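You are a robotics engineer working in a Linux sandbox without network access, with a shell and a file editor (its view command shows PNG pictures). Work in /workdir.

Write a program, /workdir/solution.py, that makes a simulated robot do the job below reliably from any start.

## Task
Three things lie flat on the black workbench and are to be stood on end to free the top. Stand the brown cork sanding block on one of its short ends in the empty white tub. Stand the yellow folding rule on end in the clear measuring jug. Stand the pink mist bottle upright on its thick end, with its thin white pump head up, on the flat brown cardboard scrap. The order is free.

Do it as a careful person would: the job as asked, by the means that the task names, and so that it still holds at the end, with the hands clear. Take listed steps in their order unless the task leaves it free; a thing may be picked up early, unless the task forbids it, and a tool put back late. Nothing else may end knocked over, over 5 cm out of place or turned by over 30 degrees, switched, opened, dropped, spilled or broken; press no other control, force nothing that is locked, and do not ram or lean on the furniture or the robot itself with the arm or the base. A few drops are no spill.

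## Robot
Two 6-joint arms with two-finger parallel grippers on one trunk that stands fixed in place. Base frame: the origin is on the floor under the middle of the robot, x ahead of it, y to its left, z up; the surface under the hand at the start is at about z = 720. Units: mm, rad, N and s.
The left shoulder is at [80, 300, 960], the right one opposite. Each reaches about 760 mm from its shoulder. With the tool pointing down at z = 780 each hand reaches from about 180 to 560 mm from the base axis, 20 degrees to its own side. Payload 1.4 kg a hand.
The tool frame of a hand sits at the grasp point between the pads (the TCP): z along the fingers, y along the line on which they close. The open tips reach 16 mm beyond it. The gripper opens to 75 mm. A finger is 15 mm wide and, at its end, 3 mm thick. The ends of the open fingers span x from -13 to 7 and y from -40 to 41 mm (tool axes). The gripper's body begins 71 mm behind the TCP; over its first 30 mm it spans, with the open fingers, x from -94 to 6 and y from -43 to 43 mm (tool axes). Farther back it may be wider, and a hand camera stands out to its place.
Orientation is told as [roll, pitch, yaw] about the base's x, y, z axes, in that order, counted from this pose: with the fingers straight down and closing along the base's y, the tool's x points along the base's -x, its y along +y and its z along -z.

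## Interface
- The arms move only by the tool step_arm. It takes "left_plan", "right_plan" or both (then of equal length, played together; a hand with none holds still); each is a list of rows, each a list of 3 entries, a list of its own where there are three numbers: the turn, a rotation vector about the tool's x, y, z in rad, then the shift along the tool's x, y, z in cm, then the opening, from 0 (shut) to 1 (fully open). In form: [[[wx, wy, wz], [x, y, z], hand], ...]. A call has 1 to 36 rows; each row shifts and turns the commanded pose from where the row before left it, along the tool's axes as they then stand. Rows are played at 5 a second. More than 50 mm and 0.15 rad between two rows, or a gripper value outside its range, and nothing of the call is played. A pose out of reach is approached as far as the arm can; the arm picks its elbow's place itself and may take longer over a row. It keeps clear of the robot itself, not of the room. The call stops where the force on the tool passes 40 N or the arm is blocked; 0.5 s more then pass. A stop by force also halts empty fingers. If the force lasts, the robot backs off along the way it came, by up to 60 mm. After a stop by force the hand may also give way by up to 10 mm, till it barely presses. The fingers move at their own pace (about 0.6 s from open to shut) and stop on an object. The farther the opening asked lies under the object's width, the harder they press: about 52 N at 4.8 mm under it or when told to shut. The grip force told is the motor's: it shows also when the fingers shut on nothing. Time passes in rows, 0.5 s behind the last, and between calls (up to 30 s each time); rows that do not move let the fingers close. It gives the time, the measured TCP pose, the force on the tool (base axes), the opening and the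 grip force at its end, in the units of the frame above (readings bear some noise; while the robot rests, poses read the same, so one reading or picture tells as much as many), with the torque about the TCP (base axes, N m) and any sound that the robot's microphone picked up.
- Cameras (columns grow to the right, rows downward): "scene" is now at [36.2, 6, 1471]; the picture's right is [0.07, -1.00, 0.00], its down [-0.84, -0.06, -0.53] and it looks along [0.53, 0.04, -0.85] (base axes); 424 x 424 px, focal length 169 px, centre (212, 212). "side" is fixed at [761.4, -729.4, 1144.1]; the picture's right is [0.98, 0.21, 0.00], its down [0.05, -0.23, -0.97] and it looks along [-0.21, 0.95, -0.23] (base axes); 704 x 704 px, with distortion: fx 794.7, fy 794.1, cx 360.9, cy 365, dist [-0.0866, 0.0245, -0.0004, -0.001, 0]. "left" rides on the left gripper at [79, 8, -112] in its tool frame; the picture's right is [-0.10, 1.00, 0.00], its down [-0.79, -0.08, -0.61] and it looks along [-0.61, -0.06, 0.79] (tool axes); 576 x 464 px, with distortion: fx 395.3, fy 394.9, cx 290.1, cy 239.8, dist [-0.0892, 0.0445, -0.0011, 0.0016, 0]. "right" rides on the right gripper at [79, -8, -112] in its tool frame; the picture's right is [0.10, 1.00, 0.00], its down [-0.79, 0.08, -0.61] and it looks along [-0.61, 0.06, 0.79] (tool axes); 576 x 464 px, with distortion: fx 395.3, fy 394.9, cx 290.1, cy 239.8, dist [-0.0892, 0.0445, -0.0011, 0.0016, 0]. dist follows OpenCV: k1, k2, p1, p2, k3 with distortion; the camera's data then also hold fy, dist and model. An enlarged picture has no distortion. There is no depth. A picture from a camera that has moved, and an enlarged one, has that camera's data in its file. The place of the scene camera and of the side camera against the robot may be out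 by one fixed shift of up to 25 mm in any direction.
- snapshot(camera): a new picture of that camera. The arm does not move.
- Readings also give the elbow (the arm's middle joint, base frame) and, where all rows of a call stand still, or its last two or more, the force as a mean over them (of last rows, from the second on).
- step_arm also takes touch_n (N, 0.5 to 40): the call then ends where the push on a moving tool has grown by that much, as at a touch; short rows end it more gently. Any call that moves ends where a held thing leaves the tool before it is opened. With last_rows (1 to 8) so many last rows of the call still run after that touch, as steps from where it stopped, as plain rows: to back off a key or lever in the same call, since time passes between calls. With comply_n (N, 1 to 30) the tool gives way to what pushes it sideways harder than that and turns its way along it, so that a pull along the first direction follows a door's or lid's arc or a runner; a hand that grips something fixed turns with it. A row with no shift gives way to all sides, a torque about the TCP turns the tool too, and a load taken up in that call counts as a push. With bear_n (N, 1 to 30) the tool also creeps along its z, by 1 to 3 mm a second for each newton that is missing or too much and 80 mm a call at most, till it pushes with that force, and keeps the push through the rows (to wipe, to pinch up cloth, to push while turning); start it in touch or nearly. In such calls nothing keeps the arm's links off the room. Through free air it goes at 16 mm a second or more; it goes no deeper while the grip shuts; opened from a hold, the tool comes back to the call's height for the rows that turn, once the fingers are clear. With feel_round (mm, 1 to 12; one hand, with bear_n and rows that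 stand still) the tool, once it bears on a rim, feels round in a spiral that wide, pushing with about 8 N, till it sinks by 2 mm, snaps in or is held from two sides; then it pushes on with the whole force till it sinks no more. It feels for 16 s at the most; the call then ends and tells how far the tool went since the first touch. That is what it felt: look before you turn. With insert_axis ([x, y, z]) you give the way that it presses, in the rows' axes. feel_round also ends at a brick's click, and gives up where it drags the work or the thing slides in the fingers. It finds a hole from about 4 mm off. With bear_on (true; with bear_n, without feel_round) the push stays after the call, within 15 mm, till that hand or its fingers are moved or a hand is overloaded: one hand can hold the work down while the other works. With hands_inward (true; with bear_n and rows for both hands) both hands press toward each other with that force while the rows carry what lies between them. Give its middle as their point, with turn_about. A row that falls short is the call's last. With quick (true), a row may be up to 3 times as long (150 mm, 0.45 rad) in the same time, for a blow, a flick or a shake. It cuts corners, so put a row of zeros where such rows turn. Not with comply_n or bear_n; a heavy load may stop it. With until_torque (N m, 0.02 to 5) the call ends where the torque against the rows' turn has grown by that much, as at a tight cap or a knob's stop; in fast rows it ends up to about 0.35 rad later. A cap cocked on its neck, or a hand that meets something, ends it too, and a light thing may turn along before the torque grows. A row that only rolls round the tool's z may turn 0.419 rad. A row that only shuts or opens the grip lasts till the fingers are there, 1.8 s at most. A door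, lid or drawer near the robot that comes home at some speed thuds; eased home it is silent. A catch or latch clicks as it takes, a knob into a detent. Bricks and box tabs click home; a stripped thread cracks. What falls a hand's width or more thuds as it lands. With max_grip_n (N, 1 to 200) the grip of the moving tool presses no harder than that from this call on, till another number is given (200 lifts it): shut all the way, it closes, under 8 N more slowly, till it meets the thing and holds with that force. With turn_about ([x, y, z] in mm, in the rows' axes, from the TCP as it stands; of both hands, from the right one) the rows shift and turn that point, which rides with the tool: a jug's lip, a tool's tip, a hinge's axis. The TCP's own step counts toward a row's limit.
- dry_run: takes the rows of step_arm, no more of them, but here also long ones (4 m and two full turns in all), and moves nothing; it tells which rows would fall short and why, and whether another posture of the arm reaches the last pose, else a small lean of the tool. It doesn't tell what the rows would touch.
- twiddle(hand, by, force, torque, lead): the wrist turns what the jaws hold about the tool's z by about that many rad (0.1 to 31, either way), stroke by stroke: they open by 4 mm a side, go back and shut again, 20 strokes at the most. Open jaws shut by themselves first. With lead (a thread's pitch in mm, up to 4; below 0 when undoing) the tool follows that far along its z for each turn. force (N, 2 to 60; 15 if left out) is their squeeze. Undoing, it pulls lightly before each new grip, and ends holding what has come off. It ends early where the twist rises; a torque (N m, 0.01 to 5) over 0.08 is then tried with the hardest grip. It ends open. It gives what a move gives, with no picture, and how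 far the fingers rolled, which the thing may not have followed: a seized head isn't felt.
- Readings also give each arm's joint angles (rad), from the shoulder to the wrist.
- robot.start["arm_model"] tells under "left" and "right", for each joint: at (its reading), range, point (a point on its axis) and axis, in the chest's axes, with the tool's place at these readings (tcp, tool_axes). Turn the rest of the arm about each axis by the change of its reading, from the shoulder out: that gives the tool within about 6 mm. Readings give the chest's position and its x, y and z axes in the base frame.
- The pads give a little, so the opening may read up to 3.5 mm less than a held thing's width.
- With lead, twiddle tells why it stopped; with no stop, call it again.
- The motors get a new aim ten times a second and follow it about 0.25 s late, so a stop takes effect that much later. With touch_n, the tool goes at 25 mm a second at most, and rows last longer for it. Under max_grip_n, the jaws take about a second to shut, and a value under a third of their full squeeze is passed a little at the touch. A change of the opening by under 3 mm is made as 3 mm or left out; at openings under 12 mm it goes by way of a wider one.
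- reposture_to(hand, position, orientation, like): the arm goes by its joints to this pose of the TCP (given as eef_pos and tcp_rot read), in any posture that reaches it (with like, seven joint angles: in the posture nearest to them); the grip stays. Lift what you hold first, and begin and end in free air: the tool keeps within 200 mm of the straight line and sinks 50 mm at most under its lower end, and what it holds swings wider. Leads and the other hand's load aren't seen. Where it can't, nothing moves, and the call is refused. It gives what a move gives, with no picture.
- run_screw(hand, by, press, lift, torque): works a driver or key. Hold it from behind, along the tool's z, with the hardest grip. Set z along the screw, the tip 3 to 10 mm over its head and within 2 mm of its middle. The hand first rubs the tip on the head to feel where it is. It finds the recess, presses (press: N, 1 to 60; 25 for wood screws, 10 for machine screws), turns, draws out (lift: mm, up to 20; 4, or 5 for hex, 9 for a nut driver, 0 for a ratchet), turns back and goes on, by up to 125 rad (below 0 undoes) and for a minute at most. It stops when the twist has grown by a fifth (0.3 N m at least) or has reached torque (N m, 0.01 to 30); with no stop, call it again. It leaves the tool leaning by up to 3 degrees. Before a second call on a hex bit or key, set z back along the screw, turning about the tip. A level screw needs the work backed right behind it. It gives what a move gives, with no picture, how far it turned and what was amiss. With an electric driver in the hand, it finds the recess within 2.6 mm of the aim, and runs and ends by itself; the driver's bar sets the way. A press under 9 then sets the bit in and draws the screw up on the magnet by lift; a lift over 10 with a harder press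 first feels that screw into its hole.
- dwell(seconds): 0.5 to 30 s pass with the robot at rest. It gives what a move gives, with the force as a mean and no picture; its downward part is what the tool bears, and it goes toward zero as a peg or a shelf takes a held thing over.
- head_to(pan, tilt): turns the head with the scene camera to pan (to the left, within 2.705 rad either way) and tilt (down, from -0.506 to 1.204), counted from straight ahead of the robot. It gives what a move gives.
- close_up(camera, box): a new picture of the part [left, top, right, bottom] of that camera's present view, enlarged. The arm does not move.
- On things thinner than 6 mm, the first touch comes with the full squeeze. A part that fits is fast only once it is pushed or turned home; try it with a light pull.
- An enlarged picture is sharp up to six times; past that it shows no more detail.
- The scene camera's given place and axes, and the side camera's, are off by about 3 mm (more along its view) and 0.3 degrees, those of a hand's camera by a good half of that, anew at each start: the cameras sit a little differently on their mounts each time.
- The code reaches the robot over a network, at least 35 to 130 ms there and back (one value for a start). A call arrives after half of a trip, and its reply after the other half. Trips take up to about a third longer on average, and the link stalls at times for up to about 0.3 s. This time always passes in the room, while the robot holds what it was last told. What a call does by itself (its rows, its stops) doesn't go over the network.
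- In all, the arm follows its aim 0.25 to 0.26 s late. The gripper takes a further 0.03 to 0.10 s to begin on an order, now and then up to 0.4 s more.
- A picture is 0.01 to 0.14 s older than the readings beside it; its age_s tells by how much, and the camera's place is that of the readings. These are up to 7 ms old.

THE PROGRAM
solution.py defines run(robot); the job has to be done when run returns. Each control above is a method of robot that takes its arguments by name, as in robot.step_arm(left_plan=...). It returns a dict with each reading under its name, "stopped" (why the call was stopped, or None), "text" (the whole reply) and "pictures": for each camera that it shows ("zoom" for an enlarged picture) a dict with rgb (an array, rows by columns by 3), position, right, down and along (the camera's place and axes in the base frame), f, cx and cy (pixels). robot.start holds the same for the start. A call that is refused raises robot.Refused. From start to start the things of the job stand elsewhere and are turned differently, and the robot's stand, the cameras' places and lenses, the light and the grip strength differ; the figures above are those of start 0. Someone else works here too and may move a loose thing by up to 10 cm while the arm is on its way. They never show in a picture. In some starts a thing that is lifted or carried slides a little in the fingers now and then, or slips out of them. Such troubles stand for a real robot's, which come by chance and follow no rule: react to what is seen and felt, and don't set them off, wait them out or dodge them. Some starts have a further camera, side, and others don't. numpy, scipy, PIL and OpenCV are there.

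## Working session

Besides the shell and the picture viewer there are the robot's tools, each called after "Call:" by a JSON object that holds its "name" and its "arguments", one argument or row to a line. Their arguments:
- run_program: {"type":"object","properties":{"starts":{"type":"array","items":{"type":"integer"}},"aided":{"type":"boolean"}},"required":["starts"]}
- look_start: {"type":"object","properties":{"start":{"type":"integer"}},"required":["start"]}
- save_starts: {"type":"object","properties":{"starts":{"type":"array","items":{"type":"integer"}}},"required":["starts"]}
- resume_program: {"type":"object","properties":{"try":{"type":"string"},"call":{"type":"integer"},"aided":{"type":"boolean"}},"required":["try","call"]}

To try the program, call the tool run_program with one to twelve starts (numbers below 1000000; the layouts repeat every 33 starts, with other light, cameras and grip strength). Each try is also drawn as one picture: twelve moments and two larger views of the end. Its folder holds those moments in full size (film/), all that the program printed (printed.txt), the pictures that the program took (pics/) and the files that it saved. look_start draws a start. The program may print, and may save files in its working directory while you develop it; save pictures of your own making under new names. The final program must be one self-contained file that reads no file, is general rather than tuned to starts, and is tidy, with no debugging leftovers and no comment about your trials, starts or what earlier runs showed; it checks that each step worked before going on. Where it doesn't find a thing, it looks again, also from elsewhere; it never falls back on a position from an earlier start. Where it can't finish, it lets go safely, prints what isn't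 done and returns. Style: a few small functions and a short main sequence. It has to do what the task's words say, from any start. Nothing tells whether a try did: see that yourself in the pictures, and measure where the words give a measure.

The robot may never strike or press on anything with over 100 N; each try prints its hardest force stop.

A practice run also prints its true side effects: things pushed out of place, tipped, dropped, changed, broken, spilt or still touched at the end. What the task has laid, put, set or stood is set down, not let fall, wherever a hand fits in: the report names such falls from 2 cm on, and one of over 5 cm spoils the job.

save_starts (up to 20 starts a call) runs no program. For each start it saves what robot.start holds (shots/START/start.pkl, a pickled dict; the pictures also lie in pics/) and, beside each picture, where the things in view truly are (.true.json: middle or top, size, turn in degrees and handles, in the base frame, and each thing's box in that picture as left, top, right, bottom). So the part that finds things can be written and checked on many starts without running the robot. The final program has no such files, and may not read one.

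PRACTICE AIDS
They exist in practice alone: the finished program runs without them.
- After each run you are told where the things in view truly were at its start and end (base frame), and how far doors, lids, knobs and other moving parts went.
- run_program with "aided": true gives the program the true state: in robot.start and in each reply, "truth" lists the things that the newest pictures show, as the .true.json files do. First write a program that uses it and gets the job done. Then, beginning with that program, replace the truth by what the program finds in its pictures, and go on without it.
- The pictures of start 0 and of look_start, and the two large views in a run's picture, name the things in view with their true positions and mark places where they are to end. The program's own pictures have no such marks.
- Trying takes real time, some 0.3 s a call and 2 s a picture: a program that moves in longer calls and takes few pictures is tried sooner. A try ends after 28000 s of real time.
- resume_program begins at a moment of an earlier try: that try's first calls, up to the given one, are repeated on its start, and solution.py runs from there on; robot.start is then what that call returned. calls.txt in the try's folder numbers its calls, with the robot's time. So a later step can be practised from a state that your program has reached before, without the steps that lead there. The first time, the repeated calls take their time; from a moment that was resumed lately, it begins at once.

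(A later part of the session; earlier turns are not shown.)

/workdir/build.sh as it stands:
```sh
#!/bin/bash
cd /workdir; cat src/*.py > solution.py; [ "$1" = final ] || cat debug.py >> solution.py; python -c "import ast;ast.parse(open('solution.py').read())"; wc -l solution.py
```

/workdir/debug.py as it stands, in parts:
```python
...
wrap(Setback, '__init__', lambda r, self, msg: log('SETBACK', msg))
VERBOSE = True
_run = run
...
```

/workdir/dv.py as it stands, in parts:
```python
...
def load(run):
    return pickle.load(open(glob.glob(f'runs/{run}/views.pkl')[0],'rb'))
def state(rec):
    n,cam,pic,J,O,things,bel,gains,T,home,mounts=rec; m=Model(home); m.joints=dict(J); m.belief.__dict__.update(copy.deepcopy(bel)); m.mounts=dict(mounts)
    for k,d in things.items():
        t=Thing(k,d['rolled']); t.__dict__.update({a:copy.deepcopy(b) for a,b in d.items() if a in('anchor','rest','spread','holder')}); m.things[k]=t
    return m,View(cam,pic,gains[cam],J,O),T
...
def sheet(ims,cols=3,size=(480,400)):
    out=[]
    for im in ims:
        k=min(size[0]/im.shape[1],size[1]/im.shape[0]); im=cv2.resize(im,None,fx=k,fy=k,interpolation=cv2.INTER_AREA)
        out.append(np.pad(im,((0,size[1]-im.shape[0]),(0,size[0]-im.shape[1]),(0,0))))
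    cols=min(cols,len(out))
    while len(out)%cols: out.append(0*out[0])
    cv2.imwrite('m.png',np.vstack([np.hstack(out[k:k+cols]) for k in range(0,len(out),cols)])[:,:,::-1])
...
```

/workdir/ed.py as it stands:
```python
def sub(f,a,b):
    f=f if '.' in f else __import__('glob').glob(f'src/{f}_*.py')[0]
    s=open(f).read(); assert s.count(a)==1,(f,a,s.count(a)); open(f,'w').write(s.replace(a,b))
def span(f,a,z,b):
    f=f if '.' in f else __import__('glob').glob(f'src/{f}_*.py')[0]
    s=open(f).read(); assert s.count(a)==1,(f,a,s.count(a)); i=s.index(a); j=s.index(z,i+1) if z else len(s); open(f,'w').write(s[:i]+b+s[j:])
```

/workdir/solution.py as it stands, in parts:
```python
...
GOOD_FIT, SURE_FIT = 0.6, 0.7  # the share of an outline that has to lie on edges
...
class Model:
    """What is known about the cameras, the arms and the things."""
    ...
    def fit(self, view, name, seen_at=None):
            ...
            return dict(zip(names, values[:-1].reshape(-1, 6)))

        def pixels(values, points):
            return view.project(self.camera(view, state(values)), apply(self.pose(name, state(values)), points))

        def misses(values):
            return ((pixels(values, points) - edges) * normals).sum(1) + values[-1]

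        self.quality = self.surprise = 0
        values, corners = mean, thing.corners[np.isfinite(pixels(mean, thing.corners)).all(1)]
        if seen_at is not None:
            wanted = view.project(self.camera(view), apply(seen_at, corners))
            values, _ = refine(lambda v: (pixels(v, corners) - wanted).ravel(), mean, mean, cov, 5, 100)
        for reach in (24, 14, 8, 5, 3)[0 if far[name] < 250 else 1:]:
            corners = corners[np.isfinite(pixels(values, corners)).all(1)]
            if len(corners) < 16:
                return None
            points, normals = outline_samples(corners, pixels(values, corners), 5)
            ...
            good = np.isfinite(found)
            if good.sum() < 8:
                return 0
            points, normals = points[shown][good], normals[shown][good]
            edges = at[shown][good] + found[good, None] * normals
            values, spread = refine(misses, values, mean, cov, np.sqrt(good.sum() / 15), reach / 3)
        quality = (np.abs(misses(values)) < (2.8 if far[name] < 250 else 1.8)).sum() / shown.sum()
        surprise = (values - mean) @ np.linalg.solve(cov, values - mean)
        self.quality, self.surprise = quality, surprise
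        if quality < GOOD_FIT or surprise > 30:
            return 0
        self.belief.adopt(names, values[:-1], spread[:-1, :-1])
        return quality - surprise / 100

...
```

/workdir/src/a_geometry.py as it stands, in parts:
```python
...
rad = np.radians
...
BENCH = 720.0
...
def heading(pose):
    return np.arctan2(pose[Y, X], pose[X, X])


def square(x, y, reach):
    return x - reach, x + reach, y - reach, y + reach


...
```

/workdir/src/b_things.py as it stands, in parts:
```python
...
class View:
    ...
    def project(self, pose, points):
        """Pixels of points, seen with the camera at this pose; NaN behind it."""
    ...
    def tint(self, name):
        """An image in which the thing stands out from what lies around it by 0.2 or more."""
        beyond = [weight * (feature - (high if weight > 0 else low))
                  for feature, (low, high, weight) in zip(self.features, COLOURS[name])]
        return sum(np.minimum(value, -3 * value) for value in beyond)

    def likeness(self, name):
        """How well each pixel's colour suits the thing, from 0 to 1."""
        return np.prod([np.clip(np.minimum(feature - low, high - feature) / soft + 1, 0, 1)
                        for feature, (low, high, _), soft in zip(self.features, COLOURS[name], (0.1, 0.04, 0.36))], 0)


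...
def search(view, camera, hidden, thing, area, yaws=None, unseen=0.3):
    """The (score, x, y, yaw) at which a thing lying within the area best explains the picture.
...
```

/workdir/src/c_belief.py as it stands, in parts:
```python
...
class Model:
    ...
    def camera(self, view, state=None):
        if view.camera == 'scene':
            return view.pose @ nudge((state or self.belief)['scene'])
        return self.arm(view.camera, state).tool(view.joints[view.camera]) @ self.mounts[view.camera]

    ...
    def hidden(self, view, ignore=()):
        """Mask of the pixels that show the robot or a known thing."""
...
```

Call:
{"name": "run_program", "arguments": {
  "starts": [129,137,116,123,124,125,126,127],
  "aided": true
}}

```text
start 129: the program ran to its end; ended at 561 s after 399 calls; force stops 0; side effects: none; picture: runs/020_start129/film.png
truly, at the start (base frame, mm): sanding block middle [584.0, 75.0, 735.0], turned 163.0 degrees; small tub middle [768.0, -82.0, 770.0], turned 3.0 degrees; folding rule middle [676.0, 347.0, 737.0], turned -114.0 degrees; measuring jug middle [785.0, 121.0, 792.0], turned -21.0 degrees; mist bottle middle [450.0, -4.0, 737.0], turned 0.0 degrees; cardboard scrap middle [507.0, 311.0, 722.0], turned 139.0 degrees; lid middle [545.0, -390.0, 768.0], turned -90.0 degrees; waxing sponge middle [550.0, -290.0, 735.0]; body butter jar middle [545.0, -390.0, 745.0], turned -90.0 degrees; tin of wax middle [555.0, -180.0, 740.0], turned -90.0 degrees; lid middle [545.0, -500.0, 864.0], turned -90.0 degrees; mist button middle [450.0, -86.0, 737.0], slid to -0.0 (shut 0.0, open 5.0); hair spray can middle [545.0, -500.0, 797.0], turned -90.0 degrees; pump head middle [450.0, -18.0, 737.0],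 turned 0.0 degrees; comb middle [635.0, -290.0, 722.0], turned -85.0 degrees; lid middle [635.0, -515.0, 794.0], turned -90.0 degrees
truly, at the end (base frame, mm): sanding block middle [761.0, -87.0, 779.0], turned -78.0 degrees; small tub middle [766.0, -85.0, 770.0], turned -1.0 degrees; folding rule middle [773.0, 126.0, 841.0], turned 167.0 degrees; measuring jug middle [785.0, 121.0, 792.0], turned -21.0 degrees; mist bottle middle [512.0, 312.0, 778.0], turned 141.0 degrees; cardboard scrap middle [508.0, 311.0, 722.0], turned 139.0 degrees; lid middle [545.0, -500.0, 864.0], turned -90.0 degrees; mist button middle [512.0, 312.0, 860.0], slid to -0.0 (shut 0.0, open 5.0); pump head middle [512.0, 312.0, 792.0], turned 141.0 degrees; hair spray can middle [545.0, -500.0, 797.0], turned -90.0 degrees; lid middle [545.0, -390.0, 768.0], turned -90.0 degrees; body butter jar middle [545.0, -390.0, 745.0], turned -90.0 degrees
truly, parts that move: mist button slides from 0 (shut) to 5 (open) mm: -0 at the start, -0 to -0 on the way, -0 at the end; spray cleaner trigger turns from 0 (shut) to 20 (open) degrees: -0 at the start, -0 to -0 on the way, -0 at the end; plywood drawer slides from 0 (shut) to 190 (open) mm: 0 at the start, 0 to 0 on the way, 0 at the end
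advance: the block is not under the hand
advance: the left arm did not get through (stopped in row 8 (left hand): the held thing left the tool; the commanded pose is now the measured one)
advance: the block has shifted in the fingers
advance: the left arm did not get through (stopped in row 10 (left hand): the held thing left the tool; the commanded pose is now the measured one)
advance: the left arm did not get through (stopped in row 8 (left hand): the held thing left the tool; the commanded pose is now the measured one)

start 137: the program ran to its end; ended at 386 s after 273 calls; force stops 0; side effects: none; picture: runs/020_start137/film.png
truly, at the start (base frame, mm): sanding block middle [480.0, 63.0, 735.0], turned 93.0 degrees; small tub middle [661.0, -40.0, 770.0], turned -110.0 degrees; folding rule middle [604.0, 428.0, 737.0], turned 157.0 degrees; measuring jug middle [654.0, 253.0, 792.0], turned 88.0 degrees; mist bottle middle [400.0, -4.0, 737.0], turned 0.0 degrees; cardboard scrap middle [457.0, 282.0, 722.0], turned 156.0 degrees; lid middle [495.0, -390.0, 768.0], turned -90.0 degrees; waxing sponge middle [500.0, -290.0, 735.0]; body butter jar middle [495.0, -390.0, 745.0], turned -90.0 degrees; tin of wax middle [505.0, -180.0, 740.0], turned -90.0 degrees; lid middle [495.0, -500.0, 864.0], turned -90.0 degrees; hair spray can middle [495.0, -500.0, 797.0], turned -90.0 degrees; comb middle [585.0, -290.0, 722.0], turned -85.0 degrees; mist button middle [400.0, -86.0, 737.0], slid to -0.0 (shut 0.0, open 5.0); pump head middle [400.0, -18.0, 737.0], turned 0.0 degrees; spray cleaner trigger middle [675.0, -200.0, 900.0], turned to -0.0 degrees (shut 0.0, open 20.0)
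truly, at the end (base frame, mm): sanding block middle [666.0, -38.0, 779.0], turned -111.0 degrees; small tub middle [661.0, -40.0, 770.0], turned -110.0 degrees; folding rule middle [657.0, 236.0, 841.0], turned 125.0 degrees; measuring jug middle [654.0, 253.0, 792.0], turned 88.0 degrees; mist bottle middle [454.0, 276.0, 778.0], turned 146.0 degrees; cardboard scrap middle [457.0, 282.0, 722.0], turned 156.0 degrees; lid middle [495.0, -500.0, 864.0], turned -90.0 degrees; hair spray can middle [495.0, -500.0, 797.0], turned -90.0 degrees; mist button middle [454.0, 276.0, 860.0], slid to -0.0 (shut 0.0, open 5.0); lid middle [495.0, -390.0, 768.0], turned -90.0 degrees; pump head middle [454.0, 276.0, 792.0], turned 146.0 degrees; body butter jar middle [495.0, -390.0, 745.0], turned -90.0 degrees; lid middle [585.0, -515.0, 794.0], turned -90.0 degrees; waxing sponge middle [500.0, -290.0, 735.0]; oil dropper bottle middle [585.0, -515.0, 760.0], turned -90.0 degrees
truly, parts that move: mist button slides from 0 (shut) to 5 (open) mm: -0 at the start, -0 to -0 on the way, -0 at the end; spray cleaner trigger turns from 0 (shut) to 20 (open) degrees: -0 at the start, -0 to -0 on the way, -0 at the end; plywood drawer slides from 0 (shut) to 190 (open) mm: 0 at the start, 0 to 0 on the way, 0 at the end
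advance: the right arm did not get through (stopped in row 7 (right hand): the held thing left the tool; the commanded pose is now the measured one)

start 116: the program ran to its end; ended at 322 s after 246 calls; force stops 0; side effects: none; picture: runs/020_start116/film.png
truly, at the start (base frame, mm): sanding block middle [535.0, -26.0, 735.0], turned -17.0 degrees; small tub middle [747.0, -144.0, 770.0], turned 0.0 degrees; folding rule middle [646.0, 103.0, 737.0], turned 93.0 degrees; measuring jug middle [780.0, 47.0, 792.0], turned 129.0 degrees; mist bottle middle [400.0, -104.0, 737.0], turned 0.0 degrees; cardboard scrap middle [486.0, 186.0, 722.0], turned 112.0 degrees; tin of wax middle [505.0, -280.0, 740.0], turned -90.0 degrees; mist button middle [400.0, -186.0, 737.0], slid to -0.0 (shut 0.0, open 5.0); waxing sponge middle [500.0, -390.0, 735.0]; pump head middle [400.0, -118.0, 737.0], turned 0.0 degrees; lid middle [495.0, -490.0, 768.0], turned -90.0 degrees; body butter jar middle [495.0, -490.0, 745.0], turned -90.0 degrees; comb middle [585.0, -390.0, 722.0], turned -85.0 degrees; spray cleaner trigger middle [675.0, -300.0, 900.0], turned to -0.0 degrees (shut 0.0, open 20.0); spray cleaner middle [680.0, -330.0, 832.0], turned -80.0 degrees; hair spray can middle [495.0, -600.0, 797.0], turned -90.0 degrees
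truly, at the end (base frame, mm): sanding block middle [750.0, -147.0, 779.0], turned -22.0 degrees; small tub middle [747.0, -145.0, 770.0], turned -1.0 degrees; folding rule middle [780.0, 41.0, 841.0], turned -36.0 degrees; measuring jug middle [780.0, 47.0, 792.0], turned 129.0 degrees; mist bottle middle [487.0, 182.0, 778.0], turned 138.0 degrees; cardboard scrap middle [486.0, 186.0, 722.0], turned 112.0 degrees; lid middle [495.0, -600.0, 864.0], turned -90.0 degrees; lid middle [495.0, -490.0, 768.0], turned -90.0 degrees; hair spray can middle [495.0, -600.0, 797.0], turned -90.0 degrees; body butter jar middle [495.0, -490.0, 745.0], turned -90.0 degrees; waxing sponge middle [500.0, -390.0, 735.0]; small scrubbing brush middle [495.0, 693.0, 737.0], turned 2.0 degrees; mist button middle [487.0, 182.0, 860.0], slid to -0.0 (shut 0.0, open 5.0); lid middle [585.0, -615.0, 794.0], turned -90.0 degrees; pump head middle [487.0, 182.0, 792.0], turned 138.0 degrees; tin of wax middle [505.0, -280.0, 740.0], turned -90.0 degrees
truly, parts that move: mist button slides from 0 (shut) to 5 (open) mm: -0 at the start, -0 to -0 on the way, -0 at the end; spray cleaner trigger turns from 0 (shut) to 20 (open) degrees: -0 at the start, -0 to -0 on the way, -0 at the end; plywood drawer slides from 0 (shut) to 190 (open) mm: 0 at the start, 0 to 0 on the way, 0 at the end

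start 123: the program ran to its end; ended at 336 s after 242 calls; force stops 0; side effects: none; picture: runs/020_start123/film.png
truly, at the start (base frame, mm): sanding block middle [509.0, -16.0, 735.0], turned -136.0 degrees; small tub middle [651.0, -167.0, 770.0], turned -165.0 degrees; folding rule middle [570.0, 229.0, 737.0], turned -87.0 degrees; measuring jug middle [712.0, 72.0, 792.0], turned 172.0 degrees; mist bottle middle [400.0, -104.0, 737.0], turned 0.0 degrees; cardboard scrap middle [482.0, 259.0, 722.0], turned 58.0 degrees; tin of wax middle [505.0, -280.0, 740.0], turned -90.0 degrees; mist button middle [400.0, -186.0, 737.0], slid to -0.0 (shut 0.0, open 5.0); waxing sponge middle [500.0, -390.0, 735.0]; pump head middle [400.0, -118.0, 737.0], turned 0.0 degrees; lid middle [495.0, -490.0, 768.0], turned -90.0 degrees; body butter jar middle [495.0, -490.0, 745.0], turned -90.0 degrees; comb middle [585.0, -390.0, 722.0], turned -85.0 degrees; spray cleaner trigger middle [675.0, -300.0, 900.0], turned to -0.0 degrees (shut 0.0, open 20.0); spray cleaner middle [680.0, -330.0, 832.0], turned -80.0 degrees; lid middle [495.0, -600.0, 864.0], turned -90.0 degrees
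truly, at the end (base frame, mm): sanding block middle [653.0, -167.0, 779.0], turned 169.0 degrees; small tub middle [651.0, -167.0, 770.0], turned -165.0 degrees; folding rule middle [735.0, 71.0, 841.0], turned 161.0 degrees; measuring jug middle [712.0, 72.0, 792.0], turned 172.0 degrees; mist bottle middle [482.0, 259.0, 778.0], turned 142.0 degrees; cardboard scrap middle [482.0, 259.0, 722.0], turned 58.0 degrees; lid middle [495.0, -600.0, 864.0], turned -90.0 degrees; lid middle [495.0, -490.0, 768.0], turned -90.0 degrees; hair spray can middle [495.0, -600.0, 797.0], turned -90.0 degrees; body butter jar middle [495.0, -490.0, 745.0], turned -90.0 degrees; mist button middle [482.0, 259.0, 860.0], slid to -0.0 (shut 0.0, open 5.0); pump head middle [482.0, 259.0, 792.0], turned 142.0 degrees; waxing sponge middle [500.0, -390.0, 735.0]; small scrubbing brush middle [495.0, 693.0, 737.0], turned 2.0 degrees; lid middle [585.0, -615.0, 794.0], turned -90.0 degrees; tin of wax middle [505.0, -280.0, 740.0], turned -90.0 degrees
truly, parts that move: mist button slides from 0 (shut) to 5 (open) mm: -0 at the start, -0 to -0 on the way, -0 at the end; spray cleaner trigger turns from 0 (shut) to 20 (open) degrees: -0 at the start, -0 to -0 on the way, -0 at the end; plywood drawer slides from 0 (shut) to 190 (open) mm: 0 at the start, 0 to 0 on the way, 0 at the end
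advance: the bottle has shifted in the fingers

start 124: the program ran to its end; ended at 408 s after 275 calls; force stops 0; side effects: none; picture: runs/020_start124/film.png
truly, at the start (base frame, mm): sanding block middle [444.0, -58.0, 735.0], turned -38.0 degrees; small tub middle [637.0, -132.0, 770.0], turned -31.0 degrees; folding rule middle [559.0, 390.0, 737.0], turned 45.0 degrees; measuring jug middle [694.0, 86.0, 792.0], turned 151.0 degrees; mist bottle middle [350.0, -54.0, 737.0], turned 0.0 degrees; cardboard scrap middle [480.0, 190.0, 722.0], turned -113.0 degrees; waxing sponge middle [450.0, -340.0, 735.0]; tin of wax middle [455.0, -230.0, 740.0], turned -90.0 degrees; lid middle [445.0, -440.0, 768.0], turned -90.0 degrees; body butter jar middle [445.0, -440.0, 745.0], turned -90.0 degrees; comb middle [535.0, -340.0, 722.0], turned -85.0 degrees; mist button middle [350.0, -136.0, 737.0], slid to -0.0 (shut 0.0, open 5.0); spray cleaner trigger middle [625.0, -250.0, 900.0], turned to -0.0 degrees (shut 0.0, open 20.0); spray cleaner middle [630.0, -280.0, 832.0], turned -80.0 degrees; pump head middle [350.0, -68.0, 737.0], turned 0.0 degrees; lid middle [445.0, -550.0, 864.0], turned -90.0 degrees
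truly, at the end (base frame, mm): sanding block middle [639.0, -130.0, 779.0], turned -40.0 degrees; small tub middle [637.0, -132.0, 770.0], turned -31.0 degrees; folding rule middle [698.0, 87.0, 841.0], turned -27.0 degrees; measuring jug middle [694.0, 86.0, 792.0], turned 151.0 degrees; mist bottle middle [474.0, 182.0, 778.0], turned 140.0 degrees; cardboard scrap middle [480.0, 190.0, 722.0], turned -113.0 degrees; lid middle [445.0, -550.0, 864.0], turned -90.0 degrees; hair spray can middle [445.0, -550.0, 797.0], turned -90.0 degrees; lid middle [445.0, -440.0, 768.0], turned -90.0 degrees; body butter jar middle [445.0, -440.0, 745.0], turned -90.0 degrees; waxing sponge middle [450.0, -340.0, 735.0]; lid middle [535.0, -565.0, 794.0], turned -90.0 degrees; oil dropper bottle middle [535.0, -565.0, 760.0], turned -90.0 degrees; small scrubbing brush middle [445.0, 743.0, 737.0], turned 2.0 degrees; mist button middle [474.0, 182.0, 860.0], slid to -0.0 (shut 0.0, open 5.0); tin of wax middle [455.0, -230.0, 740.0], turned -90.0 degrees
truly, parts that move: mist button slides from 0 (shut) to 5 (open) mm: -0 at the start, -0 to -0 on the way, -0 at the end; spray cleaner trigger turns from 0 (shut) to 20 (open) degrees: -0 at the start, -0 to -0 on the way, -0 at the end; plywood drawer slides from 0 (shut) to 190 (open) mm: 0 at the start, 0 to 0 on the way, 0 at the end
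advance: the rule has shifted in the fingers

start 125: the program ran to its end; ended at 330 s after 240 calls; force stops 0; side effects: none; picture: runs/020_start125/film.png
truly, at the start (base frame, mm): sanding block middle [517.0, 79.0, 735.0], turned 60.0 degrees; small tub middle [749.0, -79.0, 770.0], turned -154.0 degrees; folding rule middle [564.0, 430.0, 737.0], turned -79.0 degrees; measuring jug middle [785.0, 112.0, 792.0], turned -77.0 degrees; mist bottle middle [400.0, -4.0, 737.0], turned 0.0 degrees; cardboard scrap middle [490.0, 287.0, 722.0], turned -89.0 degrees; lid middle [495.0, -390.0, 768.0], turned -90.0 degrees; waxing sponge middle [500.0, -290.0, 735.0]; body butter jar middle [495.0, -390.0, 745.0], turned -90.0 degrees; tin of wax middle [505.0, -180.0, 740.0], turned -90.0 degrees; lid middle [495.0, -500.0, 864.0], turned -90.0 degrees; hair spray can middle [495.0, -500.0, 797.0], turned -90.0 degrees; comb middle [585.0, -290.0, 722.0], turned -85.0 degrees; mist button middle [400.0, -86.0, 737.0], slid to -0.0 (shut 0.0, open 5.0); pump head middle [400.0, -18.0, 737.0], turned 0.0 degrees; spray cleaner trigger middle [675.0, -200.0, 900.0], turned to -0.0 degrees (shut 0.0, open 20.0)
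truly, at the end (base frame, mm): sanding block middle [750.0, -80.0, 779.0], turned 3.0 degrees; small tub middle [749.0, -79.0, 770.0], turned -155.0 degrees; folding rule middle [787.0, 128.0, 841.0], turned -33.0 degrees; measuring jug middle [785.0, 112.0, 792.0], turned -77.0 degrees; mist bottle middle [488.0, 287.0, 778.0], turned 37.0 degrees; cardboard scrap middle [491.0, 287.0, 722.0], turned -89.0 degrees; lid middle [495.0, -500.0, 864.0], turned -90.0 degrees; hair spray can middle [495.0, -500.0, 797.0], turned -90.0 degrees; mist button middle [488.0, 287.0, 860.0], slid to -0.0 (shut 0.0, open 5.0); pump head middle [488.0, 287.0, 792.0], turned 37.0 degrees; lid middle [495.0, -390.0, 768.0], turned -90.0 degrees; body butter jar middle [495.0, -390.0, 745.0], turned -90.0 degrees; lid middle [585.0, -515.0, 794.0], turned -90.0 degrees; waxing sponge middle [500.0, -290.0, 735.0]; oil dropper bottle middle [585.0, -515.0, 760.0], turned -90.0 degrees
truly, parts that move: mist button slides from 0 (shut) to 5 (open) mm: -0 at the start, -0 to -0 on the way, -0 at the end; spray cleaner trigger turns from 0 (shut) to 20 (open) degrees: -0 at the start, -0 to -0 on the way, -0 at the end; plywood drawer slides from 0 (shut) to 190 (open) mm: 0 at the start, 0 to 0 on the way, 0 at the end

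start 126: the program ran to its end; ended at 286 s after 208 calls; force stops 0; side effects: none; picture: runs/020_start126/film.png
truly, at the start (base frame, mm): sanding block middle [451.0, -87.0, 735.0], turned -158.0 degrees; small tub middle [637.0, -124.0, 770.0], turned 99.0 degrees; folding rule middle [478.0, 299.0, 737.0], turned 21.0 degrees; measuring jug middle [729.0, 110.0, 792.0], turned -67.0 degrees; mist bottle middle [350.0, -54.0, 737.0], turned 0.0 degrees; cardboard scrap middle [392.0, 182.0, 722.0], turned -155.0 degrees; waxing sponge middle [450.0, -340.0, 735.0]; tin of wax middle [455.0, -230.0, 740.0], turned -90.0 degrees; lid middle [445.0, -440.0, 768.0], turned -90.0 degrees; body butter jar middle [445.0, -440.0, 745.0], turned -90.0 degrees; comb middle [535.0, -340.0, 722.0], turned -85.0 degrees; mist button middle [350.0, -136.0, 737.0], slid to -0.0 (shut 0.0, open 5.0); spray cleaner trigger middle [625.0, -250.0, 900.0], turned to -0.0 degrees (shut 0.0, open 20.0); spray cleaner middle [630.0, -280.0, 832.0], turned -80.0 degrees; pump head middle [350.0, -68.0, 737.0], turned 0.0 degrees; lid middle [445.0, -550.0, 864.0], turned -90.0 degrees
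truly, at the end (base frame, mm): sanding block middle [640.0, -126.0, 779.0], turned 53.0 degrees; small tub middle [637.0, -124.0, 770.0], turned 99.0 degrees; folding rule middle [728.0, 118.0, 841.0], turned -75.0 degrees; measuring jug middle [729.0, 110.0, 792.0], turned -67.0 degrees; mist bottle middle [396.0, 178.0, 778.0], turned 146.0 degrees; cardboard scrap middle [392.0, 182.0, 722.0], turned -155.0 degrees; lid middle [445.0, -550.0, 864.0], turned -90.0 degrees; hair spray can middle [445.0, -550.0, 797.0], turned -90.0 degrees; lid middle [445.0, -440.0, 768.0], turned -90.0 degrees; body butter jar middle [445.0, -440.0, 745.0], turned -90.0 degrees; waxing sponge middle [450.0, -340.0, 735.0]; lid middle [535.0, -565.0, 794.0], turned -90.0 degrees; mist button middle [396.0, 178.0, 860.0], slid to -0.0 (shut 0.0, open 5.0); pump head middle [396.0, 178.0, 792.0], turned 146.0 degrees; oil dropper bottle middle [535.0, -565.0, 760.0], turned -90.0 degrees; small scrubbing brush middle [445.0, 743.0, 737.0], turned 2.0 degrees
truly, parts that move: mist button slides from 0 (shut) to 5 (open) mm: -0 at the start, -0 to -0 on the way, -0 at the end; spray cleaner trigger turns from 0 (shut) to 20 (open) degrees: -0 at the start, -0 to -0 on the way, -0 at the end; plywood drawer slides from 0 (shut) to 190 (open) mm: 0 at the start, 0 to 0 on the way, 0 at the end

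start 127: the program ran to its end; ended at 20 s after 15 calls; force stops 0; side effects: none; picture: runs/020_start127/film.png
truly, at the start (base frame, mm): sanding block middle [492.0, -36.0, 735.0], turned 172.0 degrees; small tub middle [734.0, -77.0, 770.0], turned 110.0 degrees; folding rule middle [504.0, 345.0, 737.0], turned -22.0 degrees; measuring jug middle [758.0, 107.0, 792.0], turned 105.0 degrees; mist bottle middle [400.0, -54.0, 737.0], turned 0.0 degrees; cardboard scrap middle [531.0, 199.0, 722.0], turned -112.0 degrees; waxing sponge middle [500.0, -340.0, 735.0]; tin of wax middle [505.0, -230.0, 740.0], turned -90.0 degrees; lid middle [495.0, -440.0, 768.0], turned -90.0 degrees; mist button middle [400.0, -136.0, 737.0], slid to -0.0 (shut 0.0, open 5.0); body butter jar middle [495.0, -440.0, 745.0], turned -90.0 degrees; pump head middle [400.0, -68.0, 737.0], turned 0.0 degrees; comb middle [585.0, -340.0, 722.0], turned -85.0 degrees; lid middle [495.0, -550.0, 864.0], turned -90.0 degrees; hair spray can middle [495.0, -550.0, 797.0], turned -90.0 degrees; spray cleaner trigger middle [675.0, -250.0, 900.0], turned to -0.0 degrees (shut 0.0, open 20.0)
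truly, at the end (base frame, mm): sanding block middle [492.0, -36.0, 735.0], turned 172.0 degrees; small tub middle [734.0, -77.0, 770.0], turned 110.0 degrees; folding rule middle [504.0, 345.0, 737.0], turned -22.0 degrees; measuring jug middle [758.0, 107.0, 792.0], turned 105.0 degrees; mist bottle middle [400.0, -54.0, 737.0], turned 0.0 degrees; cardboard scrap middle [531.0, 199.0, 722.0], turned -112.0 degrees; lid middle [495.0, -550.0, 864.0], turned -90.0 degrees; hair spray can middle [495.0, -550.0, 797.0], turned -90.0 degrees; lid middle [495.0, -440.0, 768.0], turned -90.0 degrees; pump head middle [400.0, -68.0, 737.0], turned 0.0 degrees; body butter jar middle [495.0, -440.0, 745.0], turned -90.0 degrees; mist button middle [400.0, -136.0, 737.0], slid to -0.0 (shut 0.0, open 5.0); waxing sponge middle [500.0, -340.0, 735.0]; lid middle [585.0, -565.0, 794.0], turned -90.0 degrees; oil dropper bottle middle [585.0, -565.0, 760.0], turned -90.0 degrees
truly, parts that move: mist button slides from 0 (shut) to 5 (open) mm: -0 at the start, -0 to -0 on the way, -0 at the end; spray cleaner trigger turns from 0 (shut) to 20 (open) degrees: -0 at the start, -0 to -0 on the way, -0 at the end
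Traceback (most recent call last):
  File "solution.py", line 1328, in run
    try: _run(Spy(robot))
         ~~~~^^^^^^^^^^^^
  File "solution.py", line 1233, in run
    take_stock(cell, thorough=True)
    ~~~~~~~~~~^^^^^^^^^^^^^^^^^^^^^
  File "solution.py", line 1224, in take_stock
    attempt(look_around, cell, hand)
    ~~~~~~~^^^^^^^^^^^^^^^^^^^^^^^^^
  File "solution.py", line 29, in attempt
    step(*arguments)
    ~~~~^^^^^^^^^^^^
  File "solution.py", line 1262, in g
    r = f(*a, **k)
  File "solution.py", line 1028, in look_around
    view, news = cell.view(hand), track_all(model, cell.bench_views())
                                  ~~~~~~~~~^^^^^^^^^^^^^^^^^^^^^^^^^^^
  File "solution.py", line 964, in track_all
    news[name] = news.get(name) or model.track(views[index], name)
                                   ~~~~~~~~~~~^^^^^^^^^^^^^^^^^^^^
  File "solution.py", line 1263, in g
    if after: after(r, *a, **k)
              ~~~~~^^^^^^^^^^^^
  File "solution.py", line 1306, in _track
    if r == 'moved' or (view.camera != 'scene' and not a): log('track', view.camera, name, r, 'q%.2f s%.0f' % (self.quality, self.surprise), terr(self, name))
                                                                                                               ^^^^^^^^^^^^
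AttributeError: 'Model' object has no attribute 'quality'
```

```bash
cd /workdir && python - <<'E'
from ed import *
sub('c','''        self.quality = self.surprise = 0
''','')
sub('c','''        self.quality, self.surprise = quality, surprise
''','')
open('build.sh','w').write('''#!/bin/bash
cd /workdir; cat src/*.py > solution.py
if [ "$1" != final ]; then
sed -i 's/^        if quality < GOOD_FIT or surprise > 30:/        self.quality, self.surprise = quality, surprise\\n&/; s/^        values, corners = mean, thing.corners/        self.quality = self.surprise = 0\\n&/' solution.py
cat debug.py >> solution.py; fi
python -c "import ast;ast.parse(open('solution.py').read())"; wc -l solution.py
''')
sub('debug.py','VERBOSE = True','Model.quality = Model.surprise = 0')
E
./build.sh; grep -n "self.quality" solution.py | head -3; python an.py 020; cat runs/020_start127/log.txt
```

```text
1332 solution.py
533:        self.quality = self.surprise = 0
557:        self.quality, self.surprise = quality, surprise
1303:    if self.things[name].holder or self.stands(name) or (not r and self.quality) or self is not D['cell'].model and D['pics'] > 6: log('fit' if self is D['cell'].model else '  try', view.camera, name, 'ok' if r else 'NO', 'q%.2f s%.0f' % (self.quality, self.surprise), terr(self, name), self.belief[name] * [1, 1, 1, 57, 57, 57] if self.things[name].holder else 'rolled' * self.things[name].rolled)
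== 020_start116  bl:l*1.8 bl:r0.6 ru:l*2.4 ru:l0.4 bo:r0.2
== 020_start123  bl:r*1.5 bl:r0.3 ru:l0.6 bo:r0.2 bo:r0.2
    [175 p70] grip bottle width 34.3 ymiss [np.float64(1.1), np.float64(3.0), np.float64(3.0), np.float64(-5.3)]
    [182 p74] SETBACK the bottle has shifted in the fingers
    [196 p74] descend -33.0 lag z [0.4 11. 13.5 19.4 19.6 19.1 19.6 19.8 22. 25.7] err [1.3 -2.3 -14. ] tilt 90/24
== 020_start124  bl:r*1.5 bl:r0.3 ru:l*1.3 ru:l0.0 ru:l0.0 bo:r0.8
    [170 p73] SETBACK the rule has shifted in the fingers
    [179 p73] descend -99.6 lag z [-0.6 4.8 3.6 10.4 14.2 18.1] err [-14.8 30.9 -40.3] tilt 2/32
    [184 p75] track scene rule moved q1.00 s0 err [1.5 1.2 -0. ] tilt 0/0
    [225 p91] descend 13.0 lag z [-3.9 -11. -5.5 -4.2 5.3 5.9 3.4 1.5 0.3 0.9 1.1 5.2 9.2] err [4.5 -3.6 12.9] tilt 92/88
    [264 p108] descend 7.8 lag z [-4.1 5.4 0.2 4. 7.7] err [2.1 5.4 8. ] tilt 1/89
== 020_start125  bl:l*2.1 bl:r0.9 ru:l0.3 bo:l*1.4 bo:l0.2
== 020_start126  bl:r*1.6 bl:r0.5 ru:l0.3 bo:r0.6
    [59 p28] descend -1.7 lag z [-1. -0.4 -0.1 -1.1 0.2 2.6 6.4] err [-8.1 6. -1.4] tilt 1/0
    [118 p51] track left rule None q0.00 s0 err [0.6 4.3 -0.2] tilt 0/0
    [197 p80] descend 8.7 lag z [-3.3 -1.4 1.5 5. 8.5] err [-1.2 6.4 8.1] tilt 1/89
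== 020_start127 
== 020_start129  bl:l*3.1 bl:l*3.1 bl:l*3.1 bl:r1.8 bl:r1.8 ru:l*1.7 ru:l0.1 ru:l0.1 ru:l0.2 ru:l*1.6 ru:l1.2 ru:l1.5 bo:l*1.4 bo:l0.2
    [34 p20] TRUTH sanding block [584.0, 75.0, 735.0] -> [616.0, 8.0, 735.0] 156.0 0
    [35 p21] track left block moved q0.99 s4 err [2.1 -1.7 -0. ] tilt 0/0
    [35 p21] SETBACK the block is not under the hand
    [52 p28] STOPPED stopped in row 8 (left hand): the held thing left the tool; the commanded pose is now the measured one
    [52 p28] SETBACK the left arm did not get through (stopped in row 8 (left hand): the held thing left the tool; the commanded pose is now the measured 
    [59 p31] find block 0.9938638743925795 err [2. -0.9 -0. ] tilt 0/0
    [110 p53] SETBACK the block has shifted in the fingers
    [122 p53] descend -25.8 lag z [-1.1 0.5 7.8 8.1 7.2 7.8 7.9 9.5 13.3] err [0.9 -4.1 -12.7] tilt 1/15
    [230 p98] STOPPED stopped in row 10 (left hand): the held thing left the tool; the commanded pose is now the measured one
    [230 p98] SETBACK the left arm did not get through (stopped in row 10 (left hand): the held thing left the tool; the commanded pose is now the measure
    [236 p102] find rule 0.962422508854964 err [-3.8 -4.5 9. ] tilt 90/0
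    [241 p105] track left rule moved q0.96 s0 err [1.1 0.8 0.5] tilt 90/0
    [259 p112] STOPPED stopped in row 8 (left hand): the held thing left the tool; the commanded pose is now the measured one
    [259 p112] SETBACK the left arm did not get through (stopped in row 8 (left hand): the held thing left the tool; the commanded pose is now the measure
    [265 p116] find rule 0.9600353768020131 err [-3.4 -5.5 9. ] tilt 90/0
    [270 p119] track left rule moved q0.94 s0 err [-14.8 9.1 0.5] tilt 90/0
    [275 p122] track scene rule moved q0.92 s0 err [1.9 0.8 0.5] tilt 90/0
== 020_start137  bl:l0.6 ru:l*1.3 ru:l0.0 bo:r*1.3 bo:r0.1 bo:r0.1
    [158 p64] descend -8.0 lag z [-3.8 -1.8 -1.8 -1.5 -1. -0.5 0.4 -0. -1.3 0.8 -0.6 1.3 -0.7 -0.6 0.3 1. 3.8 8.2] err [6.2 -1.1 -8.2] tilt 92/89
    [220 p92] STOPPED stopped in row 7 (right hand): the held thing left the tool; the commanded pose is now the measured one
    [220 p92] SETBACK the right arm did not get through (stopped in row 7 (right hand): the held thing left the tool; the commanded pose is now the measur
    [230 p97] find bottle 0.9661475447949863 err [-0.7 -1.9 -0. ] tilt 90/0
[2 p1] slit 0.3
[6 p2] slit -1.5
[15 p8]   try scene tub ok q1.00 s0 err [-6.4 -1.  -0. ] tilt 0/0 
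[15 p8] END {'sanding block': ([492.0, -36.0, 735.0], 0), 'small tub': ([734.0, -77.0, 770.0], 0), 'folding rule': ([504.0, 345.0, 737.0], 0), 'measuring jug': ([758.0, 107.0, 792.0], 0), 'mist bottle': ([400.0, -54.0, 737.0], 90), 'cardboard scrap': ([531.0, 199.0, 722.0], 0)}
```

```bash
cd /workdir && sed -n '/\[170 p73\] SETBACK/,$p' runs/020_start124/log.txt | grep -v ' try ' | cut -c1-220 | head -70; python dv.py 020_start127 3 4 5 6 7 8
```

```text
[170 p73] SETBACK the rule has shifted in the fingers
[179 p73] descend -99.6 lag z [-0.6  4.8  3.6 10.4 14.2 18.1] xy [1 4 4 6 7 8] F [-1.0, -0.5, 2.6] err [-14.8  30.9 -40.3] tilt 2/32
[184 p75] track scene rule moved q1.00 s0 err [ 1.5  1.2 -0. ] tilt 0/0
[185 p76] fit scene block ok q1.00 s1 err [ 3.   2.8 -0.3] tilt 90/88 
[185 p76] PLAN rule left direct a5 b0 u82 c0.06 [557.5 392.3]
[189 p79] track left rule seen q0.98 s0 err [1.3 1.3 0. ] tilt 0/0
[190 p79] glide left miss [-1.7 -1.7 -1.1] F [-4.7, -1.9, 1.2]
[191 p80] track left rule seen q1.00 s0 err [ 1.5  1.1 -0. ] tilt 0/0
[192 p80] glide left miss [-0.4 -1.2  0.3] F [-2.7, -1.1, 2.0]
[193 p80] glide left miss [-0.8  1.4  0.8] F [-0.1, -0.2, 2.1]
[194 p80] glide left miss [ 0.4 -0.2  0. ] F [-1.7, 0.3, 2.0]
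[195 p80] glide left miss [0.  0.4 0.2] F [-2.7, -0.3, 2.2]
[197 p81] grip rule width 16.3
[211 p91] carry end [688.6  85.8 923.6] q [-25.  39.  67. -18.  27.  -4.] fix [-2.2  2.   3.1]
[225 p91] descend 13.0 lag z [ -3.9 -11.   -5.5  -4.2   5.3   5.9   3.4   1.5   0.3   0.9   1.1   5.2   9.2] xy [3 1 0 1 1 1 0 1 1 0 1 2 2] F [-3.6, 1.8, 1.3] err [ 4.5 -3.6 12.9] tilt 92/88
[229 p93] glide left miss [-4.1 -2.6 -1.1] F [7.9, -3.6, -2.1]
[234 p96] fit scene block ok q1.00 s1 err [ 3.   2.7 -0.4] tilt 90/88 
[235 p97] fit scene rule ok q0.89 s1 err [1.6 2.7 0.5] tilt 90/90 
[235 p97] PLAN bottle right direct a30 b0 u-22 c0.83 [352.8 -51.7]
[240 p100] track right bottle seen q0.92 s1 err [ 2.7  0.3 -0.1] tilt 90/0
[241 p100] glide right miss [ 0.2  3.2 -0.8] F [0.2, -0.5, 1.7]
[242 p101] track right bottle seen q0.88 s1 err [ 2.6  0.3 -0.1] tilt 90/0
[243 p101] glide right miss [ 2.4  4.2 -2. ] F [-3.3, -1.5, -0.5]
[244 p101] glide right miss [ 0.7  0.5 -0.3] F [-1.9, -0.8, 2.0]
[245 p101] glide right miss [-0.8 -3.2  0.6] F [-4.0, -1.6, 3.0]
[246 p101] glide right miss [-0.4 -2.5  0.3] F [-1.3, -1.8, 2.0]
[247 p101] glide right miss [-0.3 -1.3  1.1] F [-2.6, -1.0, 3.6]
[249 p102] grip bottle width 34.2
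[258 p108] carry end [470.6 176.8 801.6] q [49. 34. 67.  1.  1.  1.] fix [-0.4 -4.   7.2]
[264 p108] descend 7.8 lag z [-4.1  5.4  0.2  4.   7.7] xy [1 3 2 3 4] F [-3.5, -3.7, 2.1] err [2.1 5.4 8. ] tilt 1/89
[268 p110] glide right miss [-0.5  0.7 -2. ] F [4.8, 4.8, -2.5]
[273 p113] fit scene block ok q1.00 s1 err [ 2.7  2.6 -0.5] tilt 90/88 
[274 p114] fit scene rule ok q0.90 s0 err [1.4 2.5 0.5] tilt 90/90 
[275 p115] fit scene bottle ok q0.91 s0 err [2.4 1.1 0. ] tilt 0/90 
[275 p115] END {'sanding block': ([639.0, -130.0, 779.0], 90), 'small tub': ([637.0, -132.0, 770.0], 0), 'folding rule': ([698.0, 87.0, 841.0], 90), 'measuring jug': ([694.0, 86.0, 792.0], 0), 'mist bottle': ([474.0, 182
```

View /workdir/m.png

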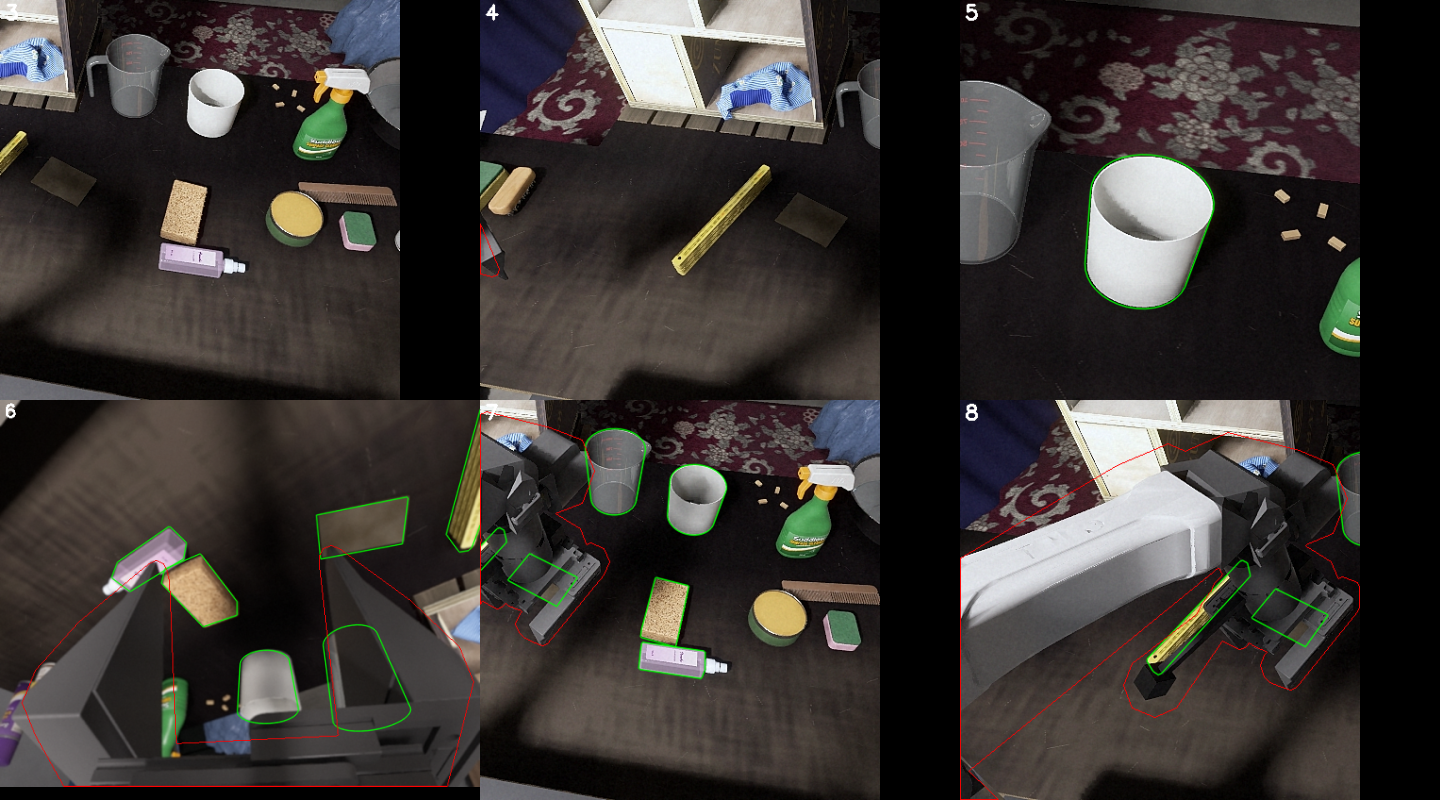

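```bash
cd /workdir && cat > t_127.py <<'E'
from dv import *
V=load('020_start127'); m,v,T=state(V[6]); name='tub'
thing,pose=m.things[name],m.pose(name); camera,hidden=m.camera(v),m.hidden(v,[name]); x,y,yaw=*pose[:2,3],heading(pose)
print(x,y)
print(search(v,camera,hidden,thing,square(x,y,12),yaw+rad([-6,0,6]),0.1))
print(search(v,camera,hidden,thing,square(x,y,130)))
uv=v.project(camera,np.array([[x,y,BENCH+70]]))[0]; print(uv,[f[int(uv[1]),int(uv[0])] for f in v.features], v.likeness('tub')[int(uv[1]),int(uv[0])])
a,b=int(uv[1]),int(uv[0]); L=v.likeness('tub')[a-90:a+90,b-90:b+90]; t=v.tint('tub')[a-90:a+90,b-90:b+90]
sheet([v.picture['rgb'][a-90:a+90,b-90:b+90].copy(),np.dstack([(L*255).astype(np.uint8)]*3),np.dstack([np.clip(255+t*300,0,255).astype(np.uint8)]*3)])
E
python t_127.py
```

```text
726.6407950156274 -77.82137873514912
(np.float64(0.6487263361612956), np.float64(729.6407950156274), np.float64(-84.82137873514912), 0.0)
(np.float64(0.9234748840332031), np.float64(731.6407950156274), np.float64(-77.82137873514912), 0.0)
[228.8  99.9] [np.float32(0.013369914), np.float32(0.020763528), np.float32(4.5163174)] 0.3231032
```

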